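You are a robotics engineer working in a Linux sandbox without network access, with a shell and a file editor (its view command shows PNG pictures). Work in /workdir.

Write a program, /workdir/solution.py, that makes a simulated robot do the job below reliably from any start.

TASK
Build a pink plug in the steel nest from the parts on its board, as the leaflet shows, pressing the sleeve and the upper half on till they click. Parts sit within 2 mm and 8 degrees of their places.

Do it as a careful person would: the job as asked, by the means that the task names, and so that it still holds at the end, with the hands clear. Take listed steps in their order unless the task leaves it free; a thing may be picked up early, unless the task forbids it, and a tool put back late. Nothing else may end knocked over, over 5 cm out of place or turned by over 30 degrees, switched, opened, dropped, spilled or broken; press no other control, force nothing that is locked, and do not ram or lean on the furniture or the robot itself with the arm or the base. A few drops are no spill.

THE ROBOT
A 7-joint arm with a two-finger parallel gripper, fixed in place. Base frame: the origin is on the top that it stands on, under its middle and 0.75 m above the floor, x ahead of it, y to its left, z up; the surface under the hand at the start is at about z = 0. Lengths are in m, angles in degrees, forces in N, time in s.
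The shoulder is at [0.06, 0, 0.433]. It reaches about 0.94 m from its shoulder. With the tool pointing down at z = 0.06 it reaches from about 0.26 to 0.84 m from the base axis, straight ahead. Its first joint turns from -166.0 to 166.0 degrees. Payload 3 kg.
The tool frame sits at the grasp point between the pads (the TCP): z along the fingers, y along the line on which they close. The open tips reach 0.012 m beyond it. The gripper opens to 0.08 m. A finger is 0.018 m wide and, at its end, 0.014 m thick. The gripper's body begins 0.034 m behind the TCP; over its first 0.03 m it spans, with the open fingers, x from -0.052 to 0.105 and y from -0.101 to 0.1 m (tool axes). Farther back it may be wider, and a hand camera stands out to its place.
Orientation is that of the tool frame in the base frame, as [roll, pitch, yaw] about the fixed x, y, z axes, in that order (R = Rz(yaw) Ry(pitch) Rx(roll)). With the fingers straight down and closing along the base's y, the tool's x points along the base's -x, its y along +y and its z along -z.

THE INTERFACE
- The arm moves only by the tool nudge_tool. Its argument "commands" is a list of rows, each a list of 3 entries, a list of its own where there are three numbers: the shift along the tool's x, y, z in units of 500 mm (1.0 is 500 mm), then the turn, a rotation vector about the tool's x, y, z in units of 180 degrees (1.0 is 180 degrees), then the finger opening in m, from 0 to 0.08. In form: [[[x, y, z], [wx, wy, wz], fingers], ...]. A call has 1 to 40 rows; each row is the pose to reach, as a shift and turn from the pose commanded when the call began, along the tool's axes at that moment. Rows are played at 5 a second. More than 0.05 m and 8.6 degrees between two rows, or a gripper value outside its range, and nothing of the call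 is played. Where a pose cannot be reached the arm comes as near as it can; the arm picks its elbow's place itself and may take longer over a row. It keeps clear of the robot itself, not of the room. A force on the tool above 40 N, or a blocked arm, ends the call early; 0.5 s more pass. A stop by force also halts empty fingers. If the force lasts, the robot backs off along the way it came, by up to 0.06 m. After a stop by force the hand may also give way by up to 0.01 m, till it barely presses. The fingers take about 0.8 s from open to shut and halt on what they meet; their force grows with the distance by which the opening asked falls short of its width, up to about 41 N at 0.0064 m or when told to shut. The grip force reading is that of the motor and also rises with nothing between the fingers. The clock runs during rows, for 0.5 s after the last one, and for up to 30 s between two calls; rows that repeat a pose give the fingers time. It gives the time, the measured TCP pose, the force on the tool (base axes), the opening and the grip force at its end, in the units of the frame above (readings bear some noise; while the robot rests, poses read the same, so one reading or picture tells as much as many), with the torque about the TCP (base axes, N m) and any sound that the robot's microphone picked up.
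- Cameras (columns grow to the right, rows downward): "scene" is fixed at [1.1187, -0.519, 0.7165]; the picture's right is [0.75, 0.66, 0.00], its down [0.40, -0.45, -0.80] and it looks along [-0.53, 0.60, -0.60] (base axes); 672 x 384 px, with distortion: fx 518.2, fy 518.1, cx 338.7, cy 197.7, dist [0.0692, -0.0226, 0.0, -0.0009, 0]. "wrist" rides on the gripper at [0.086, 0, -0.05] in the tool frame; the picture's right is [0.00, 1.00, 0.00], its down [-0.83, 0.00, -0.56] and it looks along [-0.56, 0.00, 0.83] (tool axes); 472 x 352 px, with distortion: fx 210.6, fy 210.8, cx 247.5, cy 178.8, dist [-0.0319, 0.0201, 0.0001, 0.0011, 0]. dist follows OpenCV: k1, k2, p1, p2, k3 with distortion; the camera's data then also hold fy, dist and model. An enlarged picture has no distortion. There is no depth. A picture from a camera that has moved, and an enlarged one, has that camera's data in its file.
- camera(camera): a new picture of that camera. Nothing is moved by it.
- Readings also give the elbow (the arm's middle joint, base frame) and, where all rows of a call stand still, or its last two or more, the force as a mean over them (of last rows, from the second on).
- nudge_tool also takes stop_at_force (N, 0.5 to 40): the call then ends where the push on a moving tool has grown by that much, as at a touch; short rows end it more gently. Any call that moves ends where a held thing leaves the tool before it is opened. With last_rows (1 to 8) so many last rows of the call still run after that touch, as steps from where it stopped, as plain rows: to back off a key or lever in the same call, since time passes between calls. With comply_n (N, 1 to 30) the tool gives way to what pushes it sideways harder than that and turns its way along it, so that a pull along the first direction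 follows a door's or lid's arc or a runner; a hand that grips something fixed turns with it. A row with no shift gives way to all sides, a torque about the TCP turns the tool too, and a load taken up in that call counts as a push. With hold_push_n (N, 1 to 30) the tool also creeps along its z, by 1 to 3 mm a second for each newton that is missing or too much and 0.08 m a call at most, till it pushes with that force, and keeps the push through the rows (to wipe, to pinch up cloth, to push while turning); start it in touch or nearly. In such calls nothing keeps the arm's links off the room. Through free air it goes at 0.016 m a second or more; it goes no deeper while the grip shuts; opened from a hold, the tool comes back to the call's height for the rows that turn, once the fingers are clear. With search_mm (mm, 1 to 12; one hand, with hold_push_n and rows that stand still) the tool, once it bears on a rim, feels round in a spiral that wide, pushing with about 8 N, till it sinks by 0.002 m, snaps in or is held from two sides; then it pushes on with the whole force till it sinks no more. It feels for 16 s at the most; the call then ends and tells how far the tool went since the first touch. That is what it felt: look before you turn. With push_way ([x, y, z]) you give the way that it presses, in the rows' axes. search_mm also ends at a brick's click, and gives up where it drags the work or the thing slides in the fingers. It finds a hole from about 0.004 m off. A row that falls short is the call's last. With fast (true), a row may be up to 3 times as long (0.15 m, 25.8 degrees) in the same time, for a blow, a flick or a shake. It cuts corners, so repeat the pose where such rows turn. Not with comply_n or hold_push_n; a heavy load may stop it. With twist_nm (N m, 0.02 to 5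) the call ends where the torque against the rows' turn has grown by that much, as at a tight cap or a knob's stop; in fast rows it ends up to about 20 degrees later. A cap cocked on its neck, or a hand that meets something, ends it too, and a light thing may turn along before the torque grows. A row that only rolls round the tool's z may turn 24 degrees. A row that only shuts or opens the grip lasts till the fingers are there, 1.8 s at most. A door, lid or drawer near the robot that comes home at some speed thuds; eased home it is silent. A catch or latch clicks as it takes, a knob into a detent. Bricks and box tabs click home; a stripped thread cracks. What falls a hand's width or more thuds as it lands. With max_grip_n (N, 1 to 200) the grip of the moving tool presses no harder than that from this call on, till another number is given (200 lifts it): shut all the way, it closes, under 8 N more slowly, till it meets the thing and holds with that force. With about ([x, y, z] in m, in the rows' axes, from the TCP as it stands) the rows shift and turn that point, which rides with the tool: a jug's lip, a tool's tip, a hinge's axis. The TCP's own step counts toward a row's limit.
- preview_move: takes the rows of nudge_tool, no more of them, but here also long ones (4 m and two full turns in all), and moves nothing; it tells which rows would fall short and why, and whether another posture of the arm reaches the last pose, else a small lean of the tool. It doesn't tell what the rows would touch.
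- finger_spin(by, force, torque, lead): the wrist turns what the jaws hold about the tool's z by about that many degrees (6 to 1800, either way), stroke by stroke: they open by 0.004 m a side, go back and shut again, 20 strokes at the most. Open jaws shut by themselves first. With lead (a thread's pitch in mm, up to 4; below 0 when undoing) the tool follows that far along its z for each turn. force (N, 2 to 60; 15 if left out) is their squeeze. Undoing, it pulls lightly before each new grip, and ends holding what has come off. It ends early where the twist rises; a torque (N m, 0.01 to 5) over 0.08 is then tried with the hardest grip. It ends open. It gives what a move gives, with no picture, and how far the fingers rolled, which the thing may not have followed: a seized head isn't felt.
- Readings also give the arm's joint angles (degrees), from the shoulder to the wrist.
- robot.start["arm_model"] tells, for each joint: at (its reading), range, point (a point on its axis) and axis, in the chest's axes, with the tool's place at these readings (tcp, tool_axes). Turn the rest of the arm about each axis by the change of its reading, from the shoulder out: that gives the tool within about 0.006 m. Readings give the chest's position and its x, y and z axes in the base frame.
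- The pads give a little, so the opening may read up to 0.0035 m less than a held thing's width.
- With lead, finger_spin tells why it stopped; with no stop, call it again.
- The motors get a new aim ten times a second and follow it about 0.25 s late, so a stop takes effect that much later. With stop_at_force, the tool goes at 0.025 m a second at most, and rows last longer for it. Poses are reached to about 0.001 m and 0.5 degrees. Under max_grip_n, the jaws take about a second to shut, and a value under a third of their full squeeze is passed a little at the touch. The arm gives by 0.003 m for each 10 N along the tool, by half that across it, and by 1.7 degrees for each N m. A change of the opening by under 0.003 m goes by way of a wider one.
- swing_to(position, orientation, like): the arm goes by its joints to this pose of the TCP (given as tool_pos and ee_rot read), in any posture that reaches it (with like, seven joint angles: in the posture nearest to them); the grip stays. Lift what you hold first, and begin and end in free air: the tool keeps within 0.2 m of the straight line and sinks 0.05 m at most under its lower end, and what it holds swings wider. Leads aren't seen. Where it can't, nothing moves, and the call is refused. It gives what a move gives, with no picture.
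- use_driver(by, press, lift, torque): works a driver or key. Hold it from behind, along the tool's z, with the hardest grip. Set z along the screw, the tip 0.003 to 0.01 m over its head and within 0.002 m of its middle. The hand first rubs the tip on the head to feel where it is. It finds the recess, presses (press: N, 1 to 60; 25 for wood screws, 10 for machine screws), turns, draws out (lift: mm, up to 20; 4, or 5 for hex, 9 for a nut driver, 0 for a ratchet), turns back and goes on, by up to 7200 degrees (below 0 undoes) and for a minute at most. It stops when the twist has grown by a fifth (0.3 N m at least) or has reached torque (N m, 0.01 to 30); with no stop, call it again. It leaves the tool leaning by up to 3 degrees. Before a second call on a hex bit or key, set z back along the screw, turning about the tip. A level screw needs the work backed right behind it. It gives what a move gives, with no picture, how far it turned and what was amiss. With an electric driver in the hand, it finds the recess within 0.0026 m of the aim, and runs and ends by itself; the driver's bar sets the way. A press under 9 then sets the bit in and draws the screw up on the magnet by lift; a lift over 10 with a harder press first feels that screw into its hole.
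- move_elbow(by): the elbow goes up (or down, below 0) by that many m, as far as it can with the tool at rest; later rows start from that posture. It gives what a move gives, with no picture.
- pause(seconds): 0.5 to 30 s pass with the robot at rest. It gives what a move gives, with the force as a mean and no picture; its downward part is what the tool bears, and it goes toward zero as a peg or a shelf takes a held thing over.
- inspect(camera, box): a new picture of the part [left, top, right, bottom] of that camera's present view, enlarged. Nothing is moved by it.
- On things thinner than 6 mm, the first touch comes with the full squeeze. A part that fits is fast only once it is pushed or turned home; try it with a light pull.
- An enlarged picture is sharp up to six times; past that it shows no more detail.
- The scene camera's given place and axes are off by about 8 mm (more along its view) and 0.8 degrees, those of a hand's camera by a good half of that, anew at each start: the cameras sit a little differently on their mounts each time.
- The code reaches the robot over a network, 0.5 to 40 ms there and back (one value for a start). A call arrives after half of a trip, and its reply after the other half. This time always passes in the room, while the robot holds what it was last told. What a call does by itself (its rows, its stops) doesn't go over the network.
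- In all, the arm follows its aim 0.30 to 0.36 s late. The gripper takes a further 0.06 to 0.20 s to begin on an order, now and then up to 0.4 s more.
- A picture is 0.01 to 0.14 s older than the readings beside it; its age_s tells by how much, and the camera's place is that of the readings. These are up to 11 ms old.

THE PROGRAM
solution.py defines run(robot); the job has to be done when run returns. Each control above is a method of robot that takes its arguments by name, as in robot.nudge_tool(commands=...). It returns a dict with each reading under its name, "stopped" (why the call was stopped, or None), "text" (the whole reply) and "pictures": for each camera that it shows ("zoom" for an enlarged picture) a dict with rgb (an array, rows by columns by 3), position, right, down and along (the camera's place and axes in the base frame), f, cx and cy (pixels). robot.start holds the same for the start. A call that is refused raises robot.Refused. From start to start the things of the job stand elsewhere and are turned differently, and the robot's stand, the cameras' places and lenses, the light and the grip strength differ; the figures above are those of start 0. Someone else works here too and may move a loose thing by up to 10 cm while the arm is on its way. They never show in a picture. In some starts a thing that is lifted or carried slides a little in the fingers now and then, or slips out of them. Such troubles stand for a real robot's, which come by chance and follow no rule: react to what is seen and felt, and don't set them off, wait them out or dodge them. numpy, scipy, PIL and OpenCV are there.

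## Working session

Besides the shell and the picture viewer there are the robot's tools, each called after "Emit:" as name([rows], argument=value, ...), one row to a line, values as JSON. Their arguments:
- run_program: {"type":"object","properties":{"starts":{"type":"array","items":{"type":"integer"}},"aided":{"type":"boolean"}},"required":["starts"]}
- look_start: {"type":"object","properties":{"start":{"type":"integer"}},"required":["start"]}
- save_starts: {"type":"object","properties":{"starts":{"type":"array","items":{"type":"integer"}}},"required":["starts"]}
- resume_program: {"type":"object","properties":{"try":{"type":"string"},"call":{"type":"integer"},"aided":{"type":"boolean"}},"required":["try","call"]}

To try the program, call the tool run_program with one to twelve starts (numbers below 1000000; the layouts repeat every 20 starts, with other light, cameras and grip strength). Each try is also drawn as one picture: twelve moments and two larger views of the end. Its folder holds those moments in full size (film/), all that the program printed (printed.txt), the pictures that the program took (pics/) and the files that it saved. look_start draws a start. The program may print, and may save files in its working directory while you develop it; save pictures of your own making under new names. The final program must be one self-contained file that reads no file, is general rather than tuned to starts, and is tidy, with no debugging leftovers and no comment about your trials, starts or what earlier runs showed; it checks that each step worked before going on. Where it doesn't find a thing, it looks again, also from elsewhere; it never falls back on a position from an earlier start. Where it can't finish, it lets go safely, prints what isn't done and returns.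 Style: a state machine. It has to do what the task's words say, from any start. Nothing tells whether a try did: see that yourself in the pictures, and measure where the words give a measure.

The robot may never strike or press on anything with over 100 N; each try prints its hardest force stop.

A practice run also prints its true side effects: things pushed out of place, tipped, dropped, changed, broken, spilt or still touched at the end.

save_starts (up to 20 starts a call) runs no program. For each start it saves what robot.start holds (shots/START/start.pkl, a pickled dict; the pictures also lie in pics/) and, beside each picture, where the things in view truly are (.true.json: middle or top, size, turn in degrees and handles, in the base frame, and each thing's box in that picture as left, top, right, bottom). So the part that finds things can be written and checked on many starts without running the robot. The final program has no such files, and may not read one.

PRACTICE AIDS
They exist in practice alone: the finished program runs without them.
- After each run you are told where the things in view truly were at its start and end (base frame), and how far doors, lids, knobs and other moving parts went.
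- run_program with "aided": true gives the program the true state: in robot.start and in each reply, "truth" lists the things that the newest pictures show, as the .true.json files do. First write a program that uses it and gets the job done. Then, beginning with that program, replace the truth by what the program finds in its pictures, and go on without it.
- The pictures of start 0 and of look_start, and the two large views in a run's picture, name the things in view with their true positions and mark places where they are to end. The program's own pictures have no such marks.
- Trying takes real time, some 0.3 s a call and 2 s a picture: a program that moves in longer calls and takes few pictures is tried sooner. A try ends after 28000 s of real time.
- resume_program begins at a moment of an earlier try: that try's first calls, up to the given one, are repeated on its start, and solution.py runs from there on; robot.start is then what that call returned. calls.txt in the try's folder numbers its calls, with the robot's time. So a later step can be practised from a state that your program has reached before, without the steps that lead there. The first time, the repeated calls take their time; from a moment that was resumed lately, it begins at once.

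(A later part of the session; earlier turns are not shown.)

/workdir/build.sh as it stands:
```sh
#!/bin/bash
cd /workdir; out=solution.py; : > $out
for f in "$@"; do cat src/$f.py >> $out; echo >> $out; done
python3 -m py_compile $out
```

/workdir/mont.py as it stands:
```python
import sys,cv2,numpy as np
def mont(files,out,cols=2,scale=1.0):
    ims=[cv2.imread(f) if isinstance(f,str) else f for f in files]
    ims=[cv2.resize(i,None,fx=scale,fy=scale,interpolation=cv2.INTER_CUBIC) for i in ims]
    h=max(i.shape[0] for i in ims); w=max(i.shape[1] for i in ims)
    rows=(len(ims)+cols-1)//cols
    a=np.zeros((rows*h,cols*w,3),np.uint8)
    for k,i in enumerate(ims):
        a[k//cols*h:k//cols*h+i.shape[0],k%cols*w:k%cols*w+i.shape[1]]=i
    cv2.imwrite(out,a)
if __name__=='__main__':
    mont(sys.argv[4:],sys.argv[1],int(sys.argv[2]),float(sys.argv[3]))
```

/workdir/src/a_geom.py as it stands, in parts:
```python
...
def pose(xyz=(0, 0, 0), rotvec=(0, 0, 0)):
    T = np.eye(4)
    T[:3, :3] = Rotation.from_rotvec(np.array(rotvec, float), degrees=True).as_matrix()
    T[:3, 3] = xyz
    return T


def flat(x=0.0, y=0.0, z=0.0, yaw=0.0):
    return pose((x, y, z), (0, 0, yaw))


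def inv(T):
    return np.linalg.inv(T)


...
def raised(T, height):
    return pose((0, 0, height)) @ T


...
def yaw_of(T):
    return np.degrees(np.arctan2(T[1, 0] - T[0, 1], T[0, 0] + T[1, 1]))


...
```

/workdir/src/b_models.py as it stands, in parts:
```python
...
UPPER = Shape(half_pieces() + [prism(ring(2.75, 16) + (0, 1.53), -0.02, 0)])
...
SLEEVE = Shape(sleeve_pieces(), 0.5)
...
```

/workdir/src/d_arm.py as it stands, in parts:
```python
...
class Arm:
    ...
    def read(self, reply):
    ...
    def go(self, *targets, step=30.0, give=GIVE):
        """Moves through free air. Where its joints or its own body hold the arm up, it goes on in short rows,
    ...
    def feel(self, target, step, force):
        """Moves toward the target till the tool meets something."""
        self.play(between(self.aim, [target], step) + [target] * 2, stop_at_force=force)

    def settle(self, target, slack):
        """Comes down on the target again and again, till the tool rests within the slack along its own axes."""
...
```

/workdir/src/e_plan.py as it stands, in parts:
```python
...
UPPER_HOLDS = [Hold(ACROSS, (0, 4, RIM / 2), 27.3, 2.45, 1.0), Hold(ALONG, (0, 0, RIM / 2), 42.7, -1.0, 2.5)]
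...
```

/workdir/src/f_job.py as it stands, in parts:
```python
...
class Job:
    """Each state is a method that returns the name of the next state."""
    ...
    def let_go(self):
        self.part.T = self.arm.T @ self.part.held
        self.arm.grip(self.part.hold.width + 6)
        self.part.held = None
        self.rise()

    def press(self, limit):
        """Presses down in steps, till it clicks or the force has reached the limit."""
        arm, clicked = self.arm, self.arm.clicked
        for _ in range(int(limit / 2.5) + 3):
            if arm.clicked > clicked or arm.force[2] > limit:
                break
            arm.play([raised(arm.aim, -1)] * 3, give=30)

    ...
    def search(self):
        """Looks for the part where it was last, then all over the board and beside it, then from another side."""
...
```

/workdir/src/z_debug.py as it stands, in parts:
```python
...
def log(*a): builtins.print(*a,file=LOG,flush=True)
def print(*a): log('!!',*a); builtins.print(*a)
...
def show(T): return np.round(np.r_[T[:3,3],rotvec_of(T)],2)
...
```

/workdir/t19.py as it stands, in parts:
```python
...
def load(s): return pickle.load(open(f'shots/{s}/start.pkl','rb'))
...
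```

```bash
cd /workdir && grep -h -B3 -A1 "searched" runs/03[89]_start*/log.txt | cut -c1-170 | head -40; echo ------; grep -v preview runs/039_start70/log.txt | cut -c1-170 | awk '/approach \[sleeve\]/{f=1} f' | head -60
```

```text
      call 208 234.7 F [-0.4, -0.1, 2.4] z 0.0557 gap 0.0269 None stopped in row 13: the force on the tool changed by as much 
    before [ 0.21  0.35 -3.01  0.14  0.06  0.23] [-0.4 -0.1  2.4]
      call 209 237.6 F [-1.07, -1.9, 6.41] z 0.0531 gap 0.0269 snap stopped in row 3: it sank and bears again, or is held from t
    searched [ 0.09 -0.84 -0.39 -0.06  0.06 -0.27] [-1.07 -1.9   6.41] True stopped in row 3: it sank and bears again, or is held from two sides; the commanded pose is no
    let go at [   0.59   -2.26   38.06    0.66 -179.88   -0.14] vs seat [ 0.09 -0.84 -0.39 -0.06  0.06 -0.27] [-1.07 -1.9   6.41] True
--
      call 225 204.8 F [-0.46, 0.38, 2.87] z 0.06 gap 0.0425 None 
    before [-0.08 -0.28 -5.1   0.46  0.08  0.23] [-0.46  0.38  2.87]
      call 226 212.3 F [0.43, -0.94, 7.52] z 0.057 gap 0.0425 None stopped in row 3: it sank and bears again, or is held from t
    searched [ 1.31  0.28 -2.1   0.75  0.38 -0.33] [ 0.43 -0.94  7.52] False stopped in row 3: it sank and bears again, or is held from two sides; the commanded pose is n
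    let go at [  -0.77   -0.74   39.44    0.11 -179.63    1.18] vs seat [ 1.31  0.28 -2.1   0.75  0.38 -0.33] [ 0.43 -0.94  7.52] False
--
      call 228 220.5 F [-0.24, 0.26, 3.31] z 0.0604 gap 0.0424 None 
    before [ 0.01  0.08 -6.1   0.23  0.04 -0.06] [-0.24  0.26  3.31]
      call 229 232.5 F [0.14, -0.7, 7.72] z 0.0582 gap 0.0424 pop stopped in row 3: it sank and bears again, or is held from t
    searched [ 4.12  0.91 -3.88 -0.66 -0.45 -0.72] [ 0.14 -0.7   7.72] False stopped in row 3: it sank and bears again, or is held from two sides; the commanded pose is n
!! upper half, insert: it does not go in
--
      call 239 242.6 F [-0.49, 0.57, 2.92] z 0.0589 gap 0.0424 None 
    before [ 0.03 -0.13 -4.88  0.12 -0.18  0.23] [-0.49  0.57  2.92]
      call 240 253.8 F [0.1, -0.1, 7.8] z 0.0576 gap 0.0428 None stopped in row 3: it sank and bears again, or is held from t
    searched [ 2.24  0.17 -3.59  0.12 -0.08 -0.37] [ 0.1 -0.1  7.8] False stopped in row 3: it sank and bears again, or is held from two sides; the commanded pose is now 
!! upper half, insert: it does not go in
--
      call 173 205.4 F [0.2, -0.1, 1.2] z 0.0553 gap 0.0273 None stopped in row 13: the force on the tool changed by as much 
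    before [-0.34  0.   -2.97 -0.13 -0.04  0.48] [-0.47 -0.19  2.68]
      call 175 210.2 F [-1.5, -0.56, 6.98] z 0.0528 gap 0.0273 snap stopped in row 3: it sank and bears again, or is held from t
    searched [ 0.18 -0.05 -0.7   0.37  0.16  0.38] [-1.5  -0.56  6.98] True stopped in row 3: it sank and bears again, or is held from two sides; the commanded pose is no
    let go at [   0.37   -1.25   38.12   -0.34 -179.81    0.55] vs seat [ 0.18 -0.05 -0.7   0.37  0.16  0.38] [-1.5  -0.56  6.98] True
------
approach [sleeve] call 125 t 145.8 cpu 8
    grasp 0.3 axis [0. 1. 0.] 23.0 direct True open 33.0 [115.   34.2  28.8  -0.   -0.   -0. ]
    see 45 slv [114.74  34.5   14.67   0.01   0.    -0.17] 0.94
grasp [sleeve] call 128 t 148.8 cpu 8
    grasp 0.3 axis [0. 1. 0.] 23.0 direct True open 33.0 [114.74  34.5   28.72   0.01   0.    -0.17]
    see 46 slv [114.65  34.16  14.56   0.02   0.01   0.01] 0.94
    settle 1 [-0.45 -0.16 -0.34]
carry [sleeve] call 138 t 162.2 cpu 8
    held 47 [0.78 0.05 0.86 1.81 6.45 0.96] 0.95 bite -1.38 gap 22.4 vs seat 
    see 48 low [ 0.12 -1.35 21.92  0.    0.01 -0.17] 0.78
align [sleeve] call 142 t 164.6 cpu 9
    held 49 [ 0.04  0.01 -0.04  0.18  0.07 -0.08] 0.97 bite -1.46 gap 22.4 vs seat [0.12 0.34 7.   0.2  0.1  0.07]
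    see 50 low [-0.11 -1.35 21.89  0.    0.01 -0.3 ] 0.71
    settle 7 [ 0.2   0.06 -0.06]
    held 51 [ 0.02  0.01 -0.01  0.1   0.05  0.04] 0.96 bite -1.49 gap 22.4 vs seat [ 0.05  0.39  7.03  0.09 -0.21 -0.13]
    see 52 low [ 0.07 -1.37 21.85  0.    0.01 -0.3 ] 0.68
    settle 4 [ 0.03 -0.2  -0.06]
    held 53 [ 0.02  0.   -0.02 -0.04  0.09 -0.01] 0.94 bite -1.5 gap 22.4 vs seat [-0.1  -0.16  7.15  0.05 -0.12 -0.14]
    see 54 low [-0.02 -1.34 21.85  0.    0.01 -0.28] 0.71
insert [sleeve] call 157 t 182.3 cpu 9
      call 158 186.0 F [1.0, -1.3, 0.8] z 0.0527 gap 0.0224 None stopped in row 16: the force on the tool changed by as much 
      call 159 187.3 F [0.0, 0.08, 2.69] z 0.0526 gap 0.0224 None 
    let go at [ -0.73 -30.48  30.27   0.03  -0.11  -0.39] vs seat [-0.56 -0.34  0.5   0.03 -0.12 -0.11] [0.   0.08 2.69] False
      call 160 188.8 F [0.32, -0.04, 2.52] z 0.0525 gap 0.0287 None 
push_home [sleeve] call 162 t 191.5 cpu 9
      call 166 199.2 F [0.2, -0.4, 0.4] z 0.0579 gap 0.0 None stopped in row 8: the force on the tool changed by as much a
      call 168 201.7 F [-0.42, 0.5, 2.96] z 0.0569 gap 0.0 None 
      call 169 202.9 F [-0.98, 0.89, 5.61] z 0.0569 gap 0.0 None 
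      call 170 204.2 F [-1.58, 1.41, 8.86] z 0.0569 gap 0.0 None 
      call 171 205.5 F [-2.09, 2.21, 11.81] z 0.0568 gap 0.0 None 
      call 172 206.7 F [-2.54, 2.42, 14.72] z 0.0568 gap 0.0 None 
      call 173 208.0 F [-2.86, 3.17, 17.55] z 0.0568 gap 0.0 None 
check [sleeve] call 176 t 212.6 cpu 9
    see 55 low [ 0.48 -2.07 21.78 -0.02 -0.02 -0.19] 0.8
    see 56 slv [  0.11 -33.79  29.68  -0.    -0.01   2.7 ] 0.53
    see 57 low [ 0.79 -2.01 21.79  0.06  0.    0.02] 0.82
    see 58 slv [  1.16 -34.35  29.7    0.04  -0.11   9.2 ] 0.35
    see 59 low [ 0.24 -2.12 21.62  0.02 -0.04  0.06] 0.77
    see 60 slv [ -0.63 -31.09  29.5   -0.01  -0.08  -8.96] 0.41
!! sleeve, check: it does not sit in its place
recover [sleeve] call 183 t 216.6 cpu 10
approach [sleeve] call 185 t 219.6 cpu 10
search [sleeve] call 185 t 219.6 cpu 10
    see 61 nest [ 0.57  0.07 -0.47  0.07  0.13  0.15] 0.72
    examine [  4. -51.   6.] -> [  -2.17  -39.37   25.79 -116.98  122.94   28.3 ] tilt 159 94 0.49
    examine [13. 16.  6.] -> [   2.23   26.36   28.33 -165.31    0.86  -19.66] tilt 161 14 0.38
    examine [-1. 15.  6.] -> [  0.3   25.11  33.25 -61.48  19.25 165.55] tilt 43 160 0.56
      SHORT call 226 row 6 (row 6: joint 4 at its end (1 is at the shoulder); short by 0.003 m and 0.0 degrees) [0.28, -0.2033, 0.199] [-28.5, -8.5, -17.6, 173.8, -10.1, 
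      SHORT call 227 row 4 (row 4: the arm would meet the robot's body; short by 0.001 m and 0.0 degrees) [0.2756, -0.1782, 0.1987] [10.3, -18.8, -66.8, 173.7, -52.2, 22.
      SHORT call 228 row 1 (row 1: the arm would meet the robot's body; short by 0.001 m and 0.0 degrees) [0.2759, -0.1772, 0.199] [10.2, -18.9, -66.6, 173.8, -52.1, 22.0
      SHORT call 233 row 3 (row 3: joint 4 at its end (1 is at the shoulder); short by 0.018 m and 0.0 degrees) [0.3034, -0.1832, 0.1737] [48.5, -3.4, -92.0, 171.6, -20.6
    examine [-102.   68.    6.] -> [-91.44  88.46  23.09  -5.02  10.29 178.68] tilt 7 -52 0.25
    examine [-121.   70.    6.] -> [-123.91   50.6     6.83    3.02   11.43   -1.5 ] tilt 12 22 0.39
grasp [sleeve] call 289 t 323.4 cpu 42
!! sleeve, grasp: the hand cannot get at it
recover [sleeve] call 295 t 323.4 cpu 42
      SHORT call 296 row 1 (row 1: joint 4 at its end (1 is at the shoulder); short by 0.004 m and 0.0 degrees) [0.3239, -0.0988, 0.1995] [18.5, -14.5, -52.1, 174.9, -39.
      SHORT call 297 row 1 (row 1: joint 4 at its end (1 is at the shoulder); short by 0.004 m and 0.0 degrees) [0.3239, -0.0988, 0.1995] [18.5, -14.5, -52.1, 174.9, -39.
      SHORT call 298 row 1 (row 1: joint 4 at its end (1 is at the shoulder); short by 0.004 m and 0.0 degrees) [0.3239, -0.0988, 0.1995] [18.5, -14.5, -52.1, 174.9, -39.
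approach [sleeve] call 300 t 328.9 cpu 42
```

```bash
cd /workdir && for d in runs/02[5-9]_start* runs/03*_start*; do [ -f $d/log.txt ] && awk -v d=$(basename $d) '/^[a-z_]+ \[/{st=$1; p=$2} st=="insert" && p=="[sleeve]" && /call [0-9]+ [0-9.]+ F/ {last=$0} st=="insert" && p=="[sleeve]" && /let go/{sub(/.*vs seat/,""); a=last; sub(/.* z /,"",a); print d, $0, substr(a,1,24)}' $d/log.txt; done | cut -c1-140 | tail -70; python3 mont.py /tmp/m.png 2 0.9 runs/039_start70/o053_* runs/039_start70/o054_* runs/039_start70/o056_* runs/039_start70/o058_*
```

```text
025_start0  [ 1.56  0.25 -2.53  0.45 -0.43  0.07] [-1.62 -0.58 16.23] False 0.0512 gap 0.0225 None 
025_start7  [-0.36 -0.4   0.81  0.38  0.22 -0.  ] [-2.15 -0.18 10.47] True 0.0524 gap 0.0221 snap 
026_start40  [-0.88 -0.49  1.56 -0.08 -0.3   0.54] [-1.1 -1.6 -0.7] True 0.0523 gap 0.0223 snap s
026_start41  [-0.31  0.41  0.52  0.27  0.22  0.36] [0.1 0.3 1.6] True 0.0526 gap 0.0223 snap s
026_start42  [ 0.79 -0.31 -0.18  0.3   0.34  0.09] [ 0.3 -0.4  1.4] True 0.0524 gap 0.0224 snap s
026_start43  [ 0.34 -0.36  1.04 -0.06 -0.42  0.36] [-0.2 -0.2 -0.2] True 0.0536 gap 0.0227 snap s
026_start44  [-0.21  0.27  0.94  0.09 -0.23  0.06] [-1.3 -0.2  0.2] True 0.0534 gap 0.0224 snap s
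026_start45  [ 0.35 -0.41  0.26 -0.07  0.27 -0.15] [0.2 0.3 0.3] True 0.0527 gap 0.0225 snap s
026_start46  [ 0.18 -0.27  1.08 -0.05 -0.07  0.08] [-1.2  0.6  1. ] True 0.0528 gap 0.0225 snap s
026_start47  [ 0.36  0.07  0.68 -0.06  0.27  0.36] [-0.5  0.4 -0.3] True 0.0529 gap 0.0224 snap s
026_start49  [-0.1  -0.43  0.34 -0.02 -0.05 -0.28] [ 0.1 -0.7  0.3] True 0.052 gap 0.0225 snap st
026_start50  [-0.12 -0.03 -0.19  0.09 -0.21 -0.1 ] [ 0.  -0.8  1.4] True 0.0523 gap 0.0226 snap s
033_start123  [-0.08 -0.02  1.01 -0.16  0.17  0.25] [-0.4 -0.5  0.3] True 0.0533 gap 0.0224 snap s
033_start132  [-0.45  0.14  0.78  0.2   0.04  0.23] [-0.2 -0.2  0.2] True 0.053 gap 0.0224 snap st
033_start48  [ 0.16 -0.13  0.71 -0.06  0.04  0.07] [-0.4 -0.5  0.5] True 0.0532 gap 0.0225 snap s
033_start51  [ 0.09 -0.61  0.57 -0.06 -0.09  0.19] [ 1.2 -0.4  0.7] True 0.0526 gap 0.0224 snap s
033_start52  [ 0.5  -0.26  1.57  0.35 -0.06 -0.26] [ 0.22 -0.66  2.74] False 0.0535 gap 0.0226 None s
033_start52  [ 0.07  0.2   0.82  0.24 -0.21 -0.05] [ 0.3 -0.8  0.6] True 0.0534 gap 0.0223 snap s
033_start68  [ 0.3  -0.2   0.14 -0.03 -0.19 -0.14] [-0.62  0.    3.16] True 0.0519 gap 0.0223 snap s
033_start87  [ 0.35 -0.03  0.06  0.24  0.34 -0.1 ] [ 0.5 -0.3  0.8] True 0.053 gap 0.0224 snap st
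039_start112  [-0.02 -0.39  0.4   0.39 -0.19  0.4 ] [ 0.3 -0.6 -0.2] True 0.0535 gap 0.0224 snap s
039_start51  [ 0.07 -0.36  0.31 -0.12 -0.12 -0.09] [ 0.7 -0.2  1.4] True 0.0522 gap 0.0222 snap s
039_start68  [-0.37  0.26 -0.01  0.05  0.12 -0.11] [0.6 0.1 0.1] True 0.0527 gap 0.0224 snap s
039_start70  [-0.56 -0.34  0.5   0.03 -0.12 -0.11] [0.   0.08 2.69] False 0.0526 gap 0.0224 None 
039_start71  [-0.09 -0.66  0.65  0.31  0.02  0.16] [ 0.6 -0.3  1. ] True 0.0533 gap 0.0224 snap s
039_start87  [ 0.36 -0.43 -0.04  0.21 -0.04 -0.16] [-1.  -0.7  1.3] True 0.0528 gap 0.0223 snap s
039_start91  [ 0.34  0.11  0.33 -0.   -0.23  0.5 ] [1.  0.2 1.3] True 0.0522 gap 0.0223 snap s
```

View /tmp/m.png

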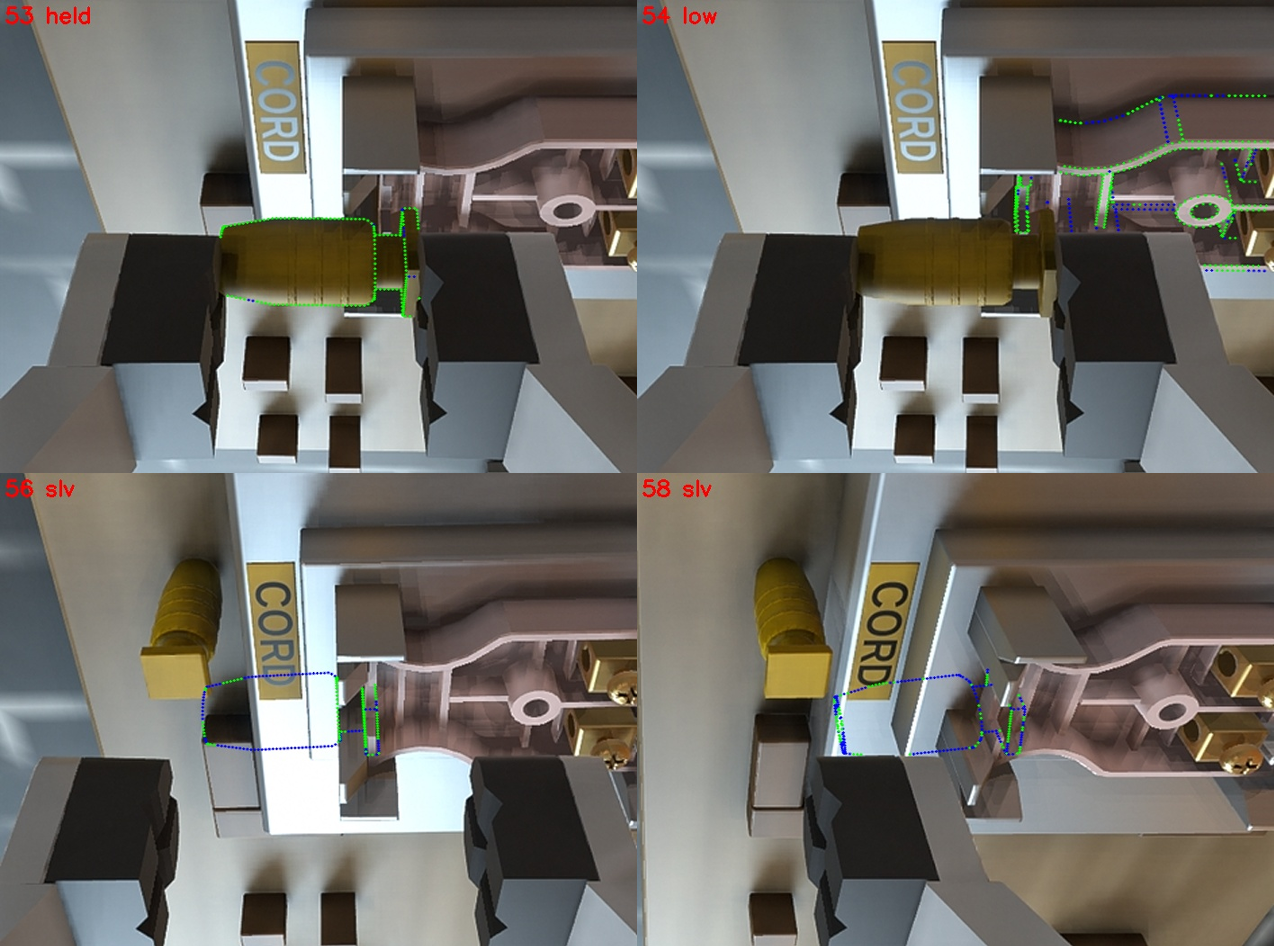

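```bash
cd /workdir && cat > t21.py <<'EOF'
import glob,re,numpy as np
def vec(l): return np.array([float(x) for x in re.search(r'\[([^\]]*)\]',l)[1].split()])
for d in sorted(glob.glob('runs/026_start*')+glob.glob('runs/033_start*')+glob.glob('runs/039_start*')):
    L=open(d+'/log.txt').read().split('\n')
    out=[]
    for i,l in enumerate(L):
        if l.startswith('check [sleeve]'):
            s=[x for x in L[i+1:i+4] if x.strip().startswith('see')]
            lg=[x for x in L[:i] if 'let go' in x][-1]
            if len(s)>1 and float(s[1].split()[-1])>0.7:
                out.append((vec(lg.split('vs seat')[1])[:3],(vec(s[1])-vec(s[0])).round(2)))
        if l.startswith('check [upper'):
            s=[x for x in L[i+1:i+4] if x.strip().startswith('see')]
            if len(s)>1 and float(s[1].split()[-1])>0.6: out.append(('up',(vec(s[1])-vec(s[0]))[:3].round(2)))
    print(d[5:],*[f'{a} {b}' for a,b in out])
EOF
python3 t21.py
```

```text
026_start40 [-0.88 -0.49  1.56] [ 4.600e-01 -2.929e+01  7.880e+00 -2.000e-02  1.000e-02  1.700e-01] up [ 0.59 -2.2  38.91]
026_start41 [-0.31  0.41  0.52] [ -0.27 -29.05   8.05   0.03   0.    -0.11] up [ 0.35 -1.79 38.04]
026_start42 [ 0.79 -0.31 -0.18] [  0.05 -29.13   8.03   0.04   0.    -0.94] up [ 0.37 -0.88 37.88]
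026_start43 [ 0.34 -0.36  1.04] [-1.000e-02 -2.916e+01  8.010e+00  2.000e-02  0.000e+00 -6.500e-01] up [ 0.38 -2.25 38.11]
026_start44 [-0.21  0.27  0.94] [ 1.900e-01 -2.918e+01  8.040e+00 -1.000e-02  1.000e-02 -2.000e-02] up [ 0.29 -1.89 38.3 ]
026_start45 [ 0.35 -0.41  0.26] [ 9.000e-02 -2.914e+01  8.010e+00  2.000e-02  0.000e+00  1.000e-01] up [-0.25 -1.73 37.96]
026_start46 [ 0.18 -0.27  1.08] [  0.25 -29.12   7.96   0.03   0.    -0.4 ] up [ 0.38 -2.04 38.23]
026_start47 [0.36 0.07 0.68] [ 1.000e-01 -2.916e+01  8.090e+00  1.000e-02  0.000e+00  1.400e-01] up [ 0.42 -1.7  38.03]
026_start48
026_start49 [-0.1  -0.43  0.34] [-7.000e-02 -2.919e+01  8.080e+00  2.000e-02  0.000e+00 -2.000e-02] up [ 0.39 -1.67 38.08]
026_start50 [-0.12 -0.03 -0.19] [ 1.900e-01 -2.914e+01  8.020e+00  1.000e-02  0.000e+00 -5.000e-02] up [ 0.42 -1.44 38.05]
026_start51
033_start112
033_start123 [-0.08 -0.02  1.01] [ 1.500e-01 -2.919e+01  8.060e+00  1.000e-02  0.000e+00  6.200e-01] up [ 0.22 -1.7  37.93]
033_start132 [-0.45  0.14  0.78] [ 3.100e-01 -2.916e+01  8.020e+00  3.000e-02  1.000e-02 -4.000e-01] up [ 0.42 -1.63 38.03]
033_start48 [ 0.16 -0.13  0.71] [ 8.000e-02 -2.915e+01  8.080e+00 -1.000e-02  0.000e+00  1.600e-01] up [ 0.11 -2.25 38.03]
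033_start51 [ 0.09 -0.61  0.57] [-6.000e-02 -2.911e+01  8.070e+00  3.000e-02  1.000e-02 -3.800e-01]
033_start52 [0.07 0.2  0.82] [ 3.000e-02 -2.911e+01  7.950e+00  3.000e-02  1.000e-02 -8.000e-01] up [ 0.27 -0.81 37.87]
033_start68 [ 0.3  -0.2   0.14] [  0.03 -29.1    8.06   0.03   0.    -0.99]
033_start87 [ 0.35 -0.03  0.06] [ -0.13 -29.12   8.07   0.04   0.    -0.31] up [ 0.09 -2.04 37.91]
039_start112 [-0.02 -0.39  0.4 ] [ 9.000e-02 -2.904e+01  8.020e+00  7.000e-02  2.200e-01  1.000e-02] up [ 0.35 -2.13 37.93]
039_start51 [ 0.07 -0.36  0.31] [ -0.03 -29.09   8.07   0.08   0.26  -0.21] up [-0.8  -1.78 37.91]
039_start62
039_start68 [-0.37  0.26 -0.01] [ -0.09 -29.17   8.05   0.07   0.09  -0.65] up [ 0.35 -1.54 37.97]
039_start70
039_start71 [-0.09 -0.66  0.65] [ -0.12 -29.19   8.04   0.11   0.55  -0.57]
039_start87 [ 0.36 -0.43 -0.04] [ 1.000e-02 -2.913e+01  8.070e+00  9.000e-02  3.600e-01 -6.200e-01] up [ 0.33 -1.32 37.86]
039_start91 [0.34 0.11 0.33] [ 2.000e-02 -2.918e+01  8.020e+00  9.000e-02  3.900e-01  1.130e+00]
```

```bash
cd /workdir && cat > src/x_probe.py <<'EOF'
import os, json
_insert=Job.insert
def which(j):
    return TABLE.get(int(j.robot.start['pictures']['scene']['rgb'].astype(np.int64).sum()))
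def probe(j,D,top,low,force):
    a,part=j.arm,j.part
    P=j.seat_seen
    N=flat(*P[:3,3],yaw_of(j.nest))
    tool=N@D@inv(N)@P@inv(part.held)
    a.go(raised(a.aim,top-(a.T@part.held-P)[2,3]),step=3)
    a.settle(raised(tool,top),(0.25,0.25,0.7))
    a.feel(raised(a.aim,low-top),0.6,force)
    if not a.clicked and part.shape is SLEEVE: j.press(1.5)
    return show(inv(N)@a.T@part.held@inv(P)@N)
def insert(j):
    a,part=j.arm,j.part; k=which(j)
    if part.shape is SLEEVE and not j.part.troubles:
        axis,top=[(0,2.0),(0,-2.0),(1,1.8),(1,-2.1),(4,14),(4,-14),(5,10),(3,8)][k]
        for s in np.linspace(1,0,8):
            v=np.zeros(6); v[axis]=top*s
            r=probe(j,pose(v[:3],v[3:]),4,-1.2,3)
            log('PROBE sleeve',k,v.round(1),r,a.force,a.clicked)
            if a.clicked: break
        j.let_go(); return 'check'
    if part.shape is UPPER and not j.part.troubles:
        rows=[]
        for dy in (1.6,0.8,0,-0.8,-1.6):
            row=[]
            for dx in (-1.6,-0.8,0,0.8,1.6):
                r=probe(j,pose((dx,dy,0)),7,1.8,2); row.append('(%4.1f %4.1f) %3.1f'%tuple(r[:3]))
                if a.clicked: break
            log('PROBE upper',k,part.hold.width,' | '.join(row),a.clicked)
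            if a.clicked: break
        if not a.clicked:
            a.go(raised(a.aim,5),step=3); part.troubles=2; return 'carry'
    return _insert(j)
Job.insert=insert
_cg=Job.choose_grasp
def cg(j):
    if j.part.shape is UPPER and which(j)%2: j.part.holds=UPPER_HOLDS[1:]
    return _cg(j)
Job.choose_grasp=cg
EOF
python3 - <<'EOF'
import pickle
T={}
for k,s in enumerate((40,41,44,45,46,47,48,49)):
    d=pickle.load(open(f'/workdir/shots/{s}/start.pkl','rb'))
    T[int(d['pictures']['scene']['rgb'].astype('int64').sum())]=k
open('/workdir/src/x_probe.py','a').write(f'TABLE={T}\n')
print(T)
EOF
sed -i 's/    return TABLE.get(int(\(.*\)))$/    v=int(\1); return TABLE[min(TABLE,key=lambda t:abs(t-v))]/' src/x_probe.py; sed -n 3,4p src/x_probe.py
./build.sh a_geom b_models c_fit d_arm e_plan f_job z_debug x_probe
```

```text
{91459863: 0, 91565792: 1, 89360993: 2, 94022618: 3, 83024358: 4, 105279917: 5, 91786233: 6, 87003245: 7}
def which(j):
    v=int(j.robot.start['pictures']['scene']['rgb'].astype(np.int64).sum()); return TABLE[min(TABLE,key=lambda t:abs(t-v))]
```

Emit:
run_program(starts=[40,41,44,45,46,47,48,49])

```text
start 40: the program ran to its end; ended at 504 s after 368 calls; force stops 0; side effects: none; picture: runs/041_start40/film.png
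truly, at the start (base frame, m): lower plug half middle [0.345, 0.044, 0.023], turned 0.0 degrees; terminal pin middle [0.556, 0.036, 0.024], turned 0.0 degrees; terminal pin middle [0.598, 0.036, 0.024], turned 0.0 degrees; cord sleeve middle [0.575, 0.105, 0.024], turned 0.0 degrees; upper plug half middle [0.345, 0.109, 0.023], turned 0.0 degrees; steel plug nest middle [0.46, 0.07, 0.027], turned 0.0 degrees; plug work board middle [0.46, 0.07, 0.011], turned 0.0 degrees
truly, at the end (base frame, m): lower plug half middle [0.461, 0.069, 0.035], turned 0.0 degrees; terminal pin middle [0.468, 0.092, 0.038], turned -3.0 degrees; terminal pin middle [0.455, 0.092, 0.038], turned -3.0 degrees; cord sleeve middle [0.461, 0.04, 0.039], turned 0.0 degrees; upper plug half middle [0.461, 0.069, 0.043], turned 0.0 degrees; steel plug nest middle [0.461, 0.07, 0.027], turned 0.0 degrees; plug work board middle [0.46, 0.07, 0.011], turned 0.0 degrees; plug pin middle [0.484, 0.386, 0.002], turned -122.0 degrees; plug pin middle [0.468, 0.396, 0.002], turned 81.0 degrees; yellow screwdriver middle [0.395, 0.404, 0.008], turned 4.0 degrees; socket box middle [0.642, 0.4, 0.019], turned 28.0 degrees; plug leaflet middle [0.856, 0.171, 0.133], turned -1.0 degrees; plug cover middle [0.544, 0.449, 0.004], turned 150.0 degrees; pink plug body middle [0.522, 0.472, 0.004], turned -22.0 degrees
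truly, parts that move: carton lock tab turns from 0 (shut) to 120 (open) degrees: 165 at the start, 165 to 165 on the way, 165 at the end; wide carton flap turns from 0 (shut) to 120 (open) degrees: 214 at the start, 214 to 214 on the way, 214 at the end

start 41: the program ran to its end; ended at 260 s after 263 calls; force stops 0; side effects: none; picture: runs/041_start41/film.png
truly, at the start (base frame, m): lower plug half middle [0.345, 0.044, 0.023], turned 0.0 degrees; terminal pin middle [0.556, 0.036, 0.024], turned 0.0 degrees; terminal pin middle [0.598, 0.036, 0.024], turned 0.0 degrees; cord sleeve middle [0.575, 0.105, 0.024], turned 0.0 degrees; upper plug half middle [0.345, 0.109, 0.023], turned 0.0 degrees; narrow carton flap middle [0.341, 0.59, 0.115], turned to 103.0 degrees (shut 0.0, open 120.0); yellow screwdriver middle [0.395, 0.404, 0.008], turned 4.0 degrees; carton lock tab middle [0.28, 0.523, 0.053], turned to 165.0 degrees (shut 0.0, open 120.0); wide carton flap middle [0.148, 0.501, 0.091], turned to 214.0 degrees (shut 0.0, open 120.0); plug pin middle [0.468, 0.396, 0.002], turned 81.0 degrees; plug cover middle [0.211, 0.586, 0.095], turned -148.0 degrees; plug cover middle [0.235, 0.602, 0.095], turned -148.0 degrees; case screw middle [0.21, 0.588, 0.091], turned -148.0 degrees; plug pin middle [0.484, 0.386, 0.002], turned -122.0 degrees; case screw middle [0.234, 0.603, 0.091], turned -148.0 degrees; plug pin middle [0.211, 0.574, 0.074], turned -148.0 degrees
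truly, at the end (base frame, m): lower plug half middle [0.46, 0.068, 0.035], turned 0.0 degrees; terminal pin middle [0.534, 0.06, 0.011], turned -58.0 degrees; terminal pin middle [0.598, 0.036, 0.024], turned 0.0 degrees; cord sleeve middle [0.575, 0.105, 0.024], turned 0.0 degrees; upper plug half middle [0.345, 0.108, 0.023], turned 0.0 degrees; steel plug nest middle [0.46, 0.07, 0.027], turned 0.0 degrees; plug work board middle [0.46, 0.07, 0.011], turned 0.0 degrees; yellow screwdriver middle [0.395, 0.404, 0.008], turned 4.0 degrees; socket box middle [0.642, 0.4, 0.019], turned 28.0 degrees; plug leaflet middle [0.862, 0.163, 0.133], turned 4.0 degrees; pink plug body middle [0.522, 0.472, 0.004], turned -22.0 degrees
truly, parts that move: narrow carton flap turns from 0 (shut) to 120 (open) degrees: 103 at the start, 103 to 103 on the way, 103 at the end; carton lock tab turns from 0 (shut) to 120 (open) degrees: 165 at the start, 165 to 165 on the way, 165 at the end; wide carton flap turns from 0 (shut) to 120 (open) degrees: 214 at the start, 214 to 214 on the way, 214 at the end; carton lid turns from 0 (shut) to 150 (open) degrees: 240.1 at the start, 240.1 to 240.1 on the way, 240.1 at the end; previous channel key slides from 0 (shut) to 1 (open) mm: -0 at the start, -0 to -0 on the way, -0 at the end; next channel key slides from 0 (shut) to 1 (open) mm: -0 at the start, -0 to -0 on the way, -0 at the end; volume down key slides from 0 (shut) to 1 (open) mm: -0 at the start, -0 to -0 on the way, -0 at the end
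first pin, carry: stopped in row 7: the held thing left the tool; the commanded pose is now the measured one
first pin, grasp: the hand cannot get at it
first pin, grasp: the hand cannot get at it
first pin, grasp: the hand cannot get at it
first pin, grasp: the hand cannot get at it
first pin, grasp: the hand cannot get at it
first pin, grasp: the hand cannot get at it
first pin, grasp: the hand cannot get at it
first pin, grasp: the hand cannot get at it
first pin, grasp: the hand cannot get at it
first pin, grasp: the hand cannot get at it
Not in place: first pin, second pin, sleeve, upper half

start 44: the program ran to its end; ended at 602 s after 490 calls; force stops 0; side effects: none; picture: runs/041_start44/film.png
truly, at the start (base frame, m): lower plug half middle [0.345, 0.044, 0.023], turned 0.0 degrees; terminal pin middle [0.556, 0.036, 0.024], turned 0.0 degrees; terminal pin middle [0.598, 0.036, 0.024], turned 0.0 degrees; cord sleeve middle [0.575, 0.105, 0.024], turned 0.0 degrees; upper plug half middle [0.345, 0.109, 0.023], turned 0.0 degrees; steel plug nest middle [0.46, 0.07, 0.027], turned 0.0 degrees; plug work board middle [0.46, 0.07, 0.011], turned 0.0 degrees
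truly, at the end (base frame, m): lower plug half middle [0.462, 0.069, 0.035], turned 0.0 degrees; terminal pin middle [0.468, 0.092, 0.038], turned -1.0 degrees; terminal pin middle [0.455, 0.092, 0.038], turned 1.0 degrees; cord sleeve middle [0.462, 0.04, 0.039], turned 0.0 degrees; upper plug half middle [0.462, 0.069, 0.043], turned 0.0 degrees; steel plug nest middle [0.461, 0.071, 0.027], turned 0.0 degrees; plug work board middle [0.461, 0.07, 0.011], turned 0.0 degrees; plug leaflet middle [0.854, 0.14, 0.133], turned -1.0 degrees; socket box middle [0.642, 0.4, 0.019], turned 28.0 degrees
truly, parts that move: carton lock tab turns from 0 (shut) to 120 (open) degrees: 165 at the start, 165 to 165 on the way, 165 at the end; wide carton flap turns from 0 (shut) to 120 (open) degrees: 214 at the start, 214 to 214 on the way, 214 at the end
first pin, insert: it does not go in
first pin, insert: it does not go in
second pin, insert: it does not go in
second pin, insert: it does not go in
second pin, insert: it does not go in

start 45: the program ran to its end; ended at 488 s after 372 calls; force stops 0; side effects: none; picture: runs/041_start45/film.png
truly, at the start (base frame, m): lower plug half middle [0.345, 0.044, 0.023], turned 0.0 degrees; terminal pin middle [0.556, 0.036, 0.024], turned 0.0 degrees; terminal pin middle [0.598, 0.036, 0.024], turned 0.0 degrees; cord sleeve middle [0.575, 0.105, 0.024], turned 0.0 degrees; upper plug half middle [0.345, 0.109, 0.023], turned 0.0 degrees; steel plug nest middle [0.46, 0.07, 0.027], turned 0.0 degrees; plug work board middle [0.46, 0.07, 0.011], turned 0.0 degrees
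truly, at the end (base frame, m): lower plug half middle [0.461, 0.068, 0.035], turned 0.0 degrees; terminal pin middle [0.467, 0.09, 0.038], turned 0.0 degrees; terminal pin middle [0.454, 0.09, 0.038], turned 1.0 degrees; cord sleeve middle [0.461, 0.039, 0.039], turned 0.0 degrees; upper plug half middle [0.461, 0.068, 0.043], turned 0.0 degrees; steel plug nest middle [0.46, 0.07, 0.027], turned 0.0 degrees; plug work board middle [0.46, 0.07, 0.011], turned 0.0 degrees; yellow screwdriver middle [0.395, 0.404, 0.008], turned 4.0 degrees; socket box middle [0.642, 0.4, 0.019], turned 28.0 degrees; plug leaflet middle [0.86, 0.154, 0.133], turned 7.0 degrees; pink plug body middle [0.522, 0.472, 0.004], turned -22.0 degrees
truly, parts that move: carton lock tab turns from 0 (shut) to 120 (open) degrees: 165 at the start, 165 to 165 on the way, 165 at the end; wide carton flap turns from 0 (shut) to 120 (open) degrees: 214 at the start, 214 to 214 on the way, 214 at the end

start 46: the program ran to its end; ended at 447 s after 350 calls; force stops 0; side effects: none; picture: runs/041_start46/film.png
truly, at the start (base frame, m): lower plug half middle [0.345, 0.044, 0.023], turned 0.0 degrees; terminal pin middle [0.556, 0.036, 0.024], turned 0.0 degrees; terminal pin middle [0.598, 0.036, 0.024], turned 0.0 degrees; cord sleeve middle [0.575, 0.105, 0.024], turned 0.0 degrees; upper plug half middle [0.345, 0.109, 0.023], turned 0.0 degrees; wide carton flap middle [0.148, 0.501, 0.091], turned to 214.0 degrees (shut 0.0, open 120.0); carton lock tab middle [0.28, 0.523, 0.053], turned to 165.0 degrees (shut 0.0, open 120.0); narrow carton flap middle [0.341, 0.59, 0.115], turned to 103.0 degrees (shut 0.0, open 120.0); yellow screwdriver middle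 [0.395, 0.404, 0.008], turned 4.0 degrees; plug cover middle [0.186, 0.571, 0.095], turned -148.0 degrees; plug cover middle [0.162, 0.555, 0.095], turned -148.0 degrees; plug cover middle [0.211, 0.586, 0.095], turned -148.0 degrees; case screw middle [0.185, 0.572, 0.091], turned -148.0 degrees; case screw middle [0.21, 0.588, 0.091], turned -148.0 degrees; plug pin middle [0.186, 0.559, 0.074], turned -148.0 degrees; plug cover middle [0.235, 0.602, 0.095], turned -148.0 degrees
truly, at the end (base frame, m): lower plug half middle [0.461, 0.069, 0.035], turned 0.0 degrees; terminal pin middle [0.468, 0.091, 0.038], turned 1.0 degrees; terminal pin middle [0.455, 0.091, 0.038], turned 0.0 degrees; cord sleeve middle [0.461, 0.04, 0.039], turned -2.0 degrees; upper plug half middle [0.461, 0.069, 0.043], turned 0.0 degrees; steel plug nest middle [0.461, 0.07, 0.027], turned 0.0 degrees; plug work board middle [0.461, 0.07, 0.011], turned 0.0 degrees; plug pin middle [0.484, 0.386, 0.002], turned -122.0 degrees; plug pin middle [0.468, 0.396, 0.002], turned 81.0 degrees; yellow screwdriver middle [0.395, 0.404, 0.008], turned 4.0 degrees; socket box middle [0.642, 0.4, 0.019], turned 28.0 degrees; plug cover middle [0.544, 0.449, 0.004], turned 150.0 degrees; plug leaflet middle [0.859, 0.18, 0.133], turned 6.0 degrees; pink plug body middle [0.522, 0.472, 0.004], turned -22.0 degrees
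truly, parts that move: wide carton flap turns from 0 (shut) to 120 (open) degrees: 214 at the start, 214 to 214 on the way, 214 at the end; carton lock tab turns from 0 (shut) to 120 (open) degrees: 165 at the start, 165 to 165 on the way, 165 at the end; narrow carton flap turns from 0 (shut) to 120 (open) degrees: 103 at the start, 103 to 103 on the way, 103 at the end; carton lid turns from 0 (shut) to 150 (open) degrees: 240.1 at the start, 240.1 to 240.1 on the way, 240.1 at the end; previous channel key slides from 0 (shut) to 1 (open) mm: -0 at the start, -0 to -0 on the way, -0 at the end; next channel key slides from 0 (shut) to 1 (open) mm: -0 at the start, -0 to -0 on the way, -0 at the end; volume down key slides from 0 (shut) to 1 (open) mm: -0 at the start, -0 to -0 on the way, -0 at the end

start 47: the program ran to its end; ended at 457 s after 337 calls; force stops 0; side effects: none; picture: runs/041_start47/film.png
truly, at the start (base frame, m): lower plug half middle [0.345, 0.044, 0.023], turned 0.0 degrees; terminal pin middle [0.556, 0.036, 0.024], turned 0.0 degrees; terminal pin middle [0.598, 0.036, 0.024], turned 0.0 degrees; cord sleeve middle [0.575, 0.105, 0.024], turned 0.0 degrees; upper plug half middle [0.345, 0.109, 0.023], turned 0.0 degrees; narrow carton flap middle [0.341, 0.59, 0.115], turned to 103.0 degrees (shut 0.0, open 120.0); carton lock tab middle [0.28, 0.523, 0.053], turned to 165.0 degrees (shut 0.0, open 120.0); plug cover middle [0.235, 0.602, 0.095], turned -148.0 degrees; plug cover middle [0.26, 0.617, 0.095], turned -148.0 degrees; plug cover middle [0.211, 0.586, 0.095], turned -148.0 degrees; case screw middle [0.234, 0.603, 0.091], turned -148.0 degrees; plug cover middle [0.284, 0.633, 0.095],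 turned -148.0 degrees; case screw middle [0.258, 0.619, 0.091], turned -148.0 degrees; carton lid middle [0.199, 0.629, 0.136], turned to 240.1 degrees (shut 0.0, open 150.0); wide carton flap middle [0.148, 0.501, 0.091], turned to 214.0 degrees (shut 0.0, open 120.0); yellow screwdriver middle [0.395, 0.404, 0.008], turned 4.0 degrees
truly, at the end (base frame, m): lower plug half middle [0.461, 0.068, 0.035], turned 0.0 degrees; terminal pin middle [0.467, 0.09, 0.038], turned 1.0 degrees; terminal pin middle [0.455, 0.09, 0.038], turned 0.0 degrees; cord sleeve middle [0.461, 0.039, 0.039], turned 1.0 degrees; upper plug half middle [0.461, 0.068, 0.043], turned 0.0 degrees; steel plug nest middle [0.46, 0.07, 0.027], turned 0.0 degrees; plug work board middle [0.46, 0.07, 0.011], turned 0.0 degrees; socket box middle [0.642, 0.4, 0.019], turned 28.0 degrees; plug leaflet middle [0.847, 0.197, 0.133], turned 0.0 degrees
truly, parts that move: narrow carton flap turns from 0 (shut) to 120 (open) degrees: 103 at the start, 103 to 103 on the way, 103 at the end; carton lock tab turns from 0 (shut) to 120 (open) degrees: 165 at the start, 165 to 165 on the way, 165 at the end; carton lid turns from 0 (shut) to 150 (open) degrees: 240.1 at the start, 240.1 to 240.1 on the way, 240.1 at the end; wide carton flap turns from 0 (shut) to 120 (open) degrees: 214 at the start, 214 to 214 on the way, 214 at the end; previous channel key slides from 0 (shut) to 1 (open) mm: -0 at the start, -0 to -0 on the way, -0 at the end; next channel key slides from 0 (shut) to 1 (open) mm: -0 at the start, -0 to -0 on the way, -0 at the end; volume down key slides from 0 (shut) to 1 (open) mm: -0 at the start, -0 to -0 on the way, -0 at the end

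start 48: the program ran to its end; ended at 557 s after 501 calls; force stops 0; side effects: none; picture: runs/041_start48/film.png
truly, at the start (base frame, m): lower plug half middle [0.345, 0.044, 0.023], turned 0.0 degrees; terminal pin middle [0.556, 0.036, 0.024], turned 0.0 degrees; terminal pin middle [0.598, 0.036, 0.024], turned 0.0 degrees; cord sleeve middle [0.575, 0.105, 0.024], turned 0.0 degrees; upper plug half middle [0.345, 0.109, 0.023], turned 0.0 degrees; steel plug nest middle [0.46, 0.07, 0.027], turned 0.0 degrees; plug work board middle [0.46, 0.07, 0.011], turned 0.0 degrees
truly, at the end (base frame, m): lower plug half middle [0.461, 0.069, 0.035], turned 1.0 degrees; terminal pin middle [0.467, 0.091, 0.038], turned 1.0 degrees; terminal pin middle [0.454, 0.091, 0.038], turned 1.0 degrees; cord sleeve middle [0.463, 0.04, 0.039], turned 10.0 degrees; upper plug half middle [0.346, 0.109, 0.023], turned 0.0 degrees; steel plug nest middle [0.461, 0.07, 0.027], turned 0.0 degrees; plug work board middle [0.461, 0.07, 0.011], turned 0.0 degrees; hex nut middle [0.489, 0.346, 0.001], turned 15.0 degrees; plug pin middle [0.484, 0.386, 0.002], turned -122.0 degrees; plug pin middle [0.468, 0.396, 0.002], turned 81.0 degrees; yellow screwdriver middle [0.395, 0.404, 0.008], turned 4.0 degrees; socket box middle [0.642, 0.4, 0.019], turned 28.0 degrees; plug cover middle [0.544, 0.449, 0.004], turned 150.0 degrees; plug leaflet middle [0.861, 0.117, 0.133], turned 9.0 degrees; pink plug body middle [0.522, 0.472, 0.004], turned -22.0 degrees
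sleeve, check: it does not sit in its place
sleeve, check: it does not sit in its place
sleeve, check: it does not sit in its place
sleeve, check: it does not sit in its place
sleeve, check: it does not sit in its place
sleeve, check: it does not sit in its place
sleeve, check: it does not sit in its place
sleeve, check: it does not sit in its place
sleeve, check: it does not sit in its place
sleeve, check: it does not sit in its place
sleeve, check: it does not sit in its place
Not in place: sleeve, upper half

start 49: the program ran to its end; ended at 466 s after 344 calls; force stops 0; side effects: none; picture: runs/041_start49/film.png
truly, at the start (base frame, m): lower plug half middle [0.345, 0.044, 0.023], turned 0.0 degrees; terminal pin middle [0.556, 0.036, 0.024], turned 0.0 degrees; terminal pin middle [0.598, 0.036, 0.024], turned 0.0 degrees; cord sleeve middle [0.575, 0.105, 0.024], turned 0.0 degrees; upper plug half middle [0.345, 0.109, 0.023], turned 0.0 degrees; steel plug nest middle [0.46, 0.07, 0.027], turned 0.0 degrees; plug work board middle [0.46, 0.07, 0.011], turned 0.0 degrees
truly, at the end (base frame, m): lower plug half middle [0.461, 0.068, 0.035], turned 0.0 degrees; terminal pin middle [0.467, 0.091, 0.038], turned 1.0 degrees; terminal pin middle [0.455, 0.091, 0.038], turned 0.0 degrees; cord sleeve middle [0.461, 0.039, 0.039], turned -1.0 degrees; upper plug half middle [0.461, 0.068, 0.043], turned 0.0 degrees; steel plug nest middle [0.461, 0.07, 0.027], turned 0.0 degrees; plug work board middle [0.46, 0.07, 0.011], turned 0.0 degrees; yellow screwdriver middle [0.395, 0.404, 0.008], turned 4.0 degrees; socket box middle [0.642, 0.4, 0.019], turned 28.0 degrees; plug cover middle [0.544, 0.449, 0.004], turned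 150.0 degrees; plug leaflet middle [0.87, 0.169, 0.133], turned -1.0 degrees; pink plug body middle [0.522, 0.472, 0.004], turned -22.0 degrees
truly, parts that move: wide carton flap turns from 0 (shut) to 120 (open) degrees: 214 at the start, 214 to 214 on the way, 214 at the end
```

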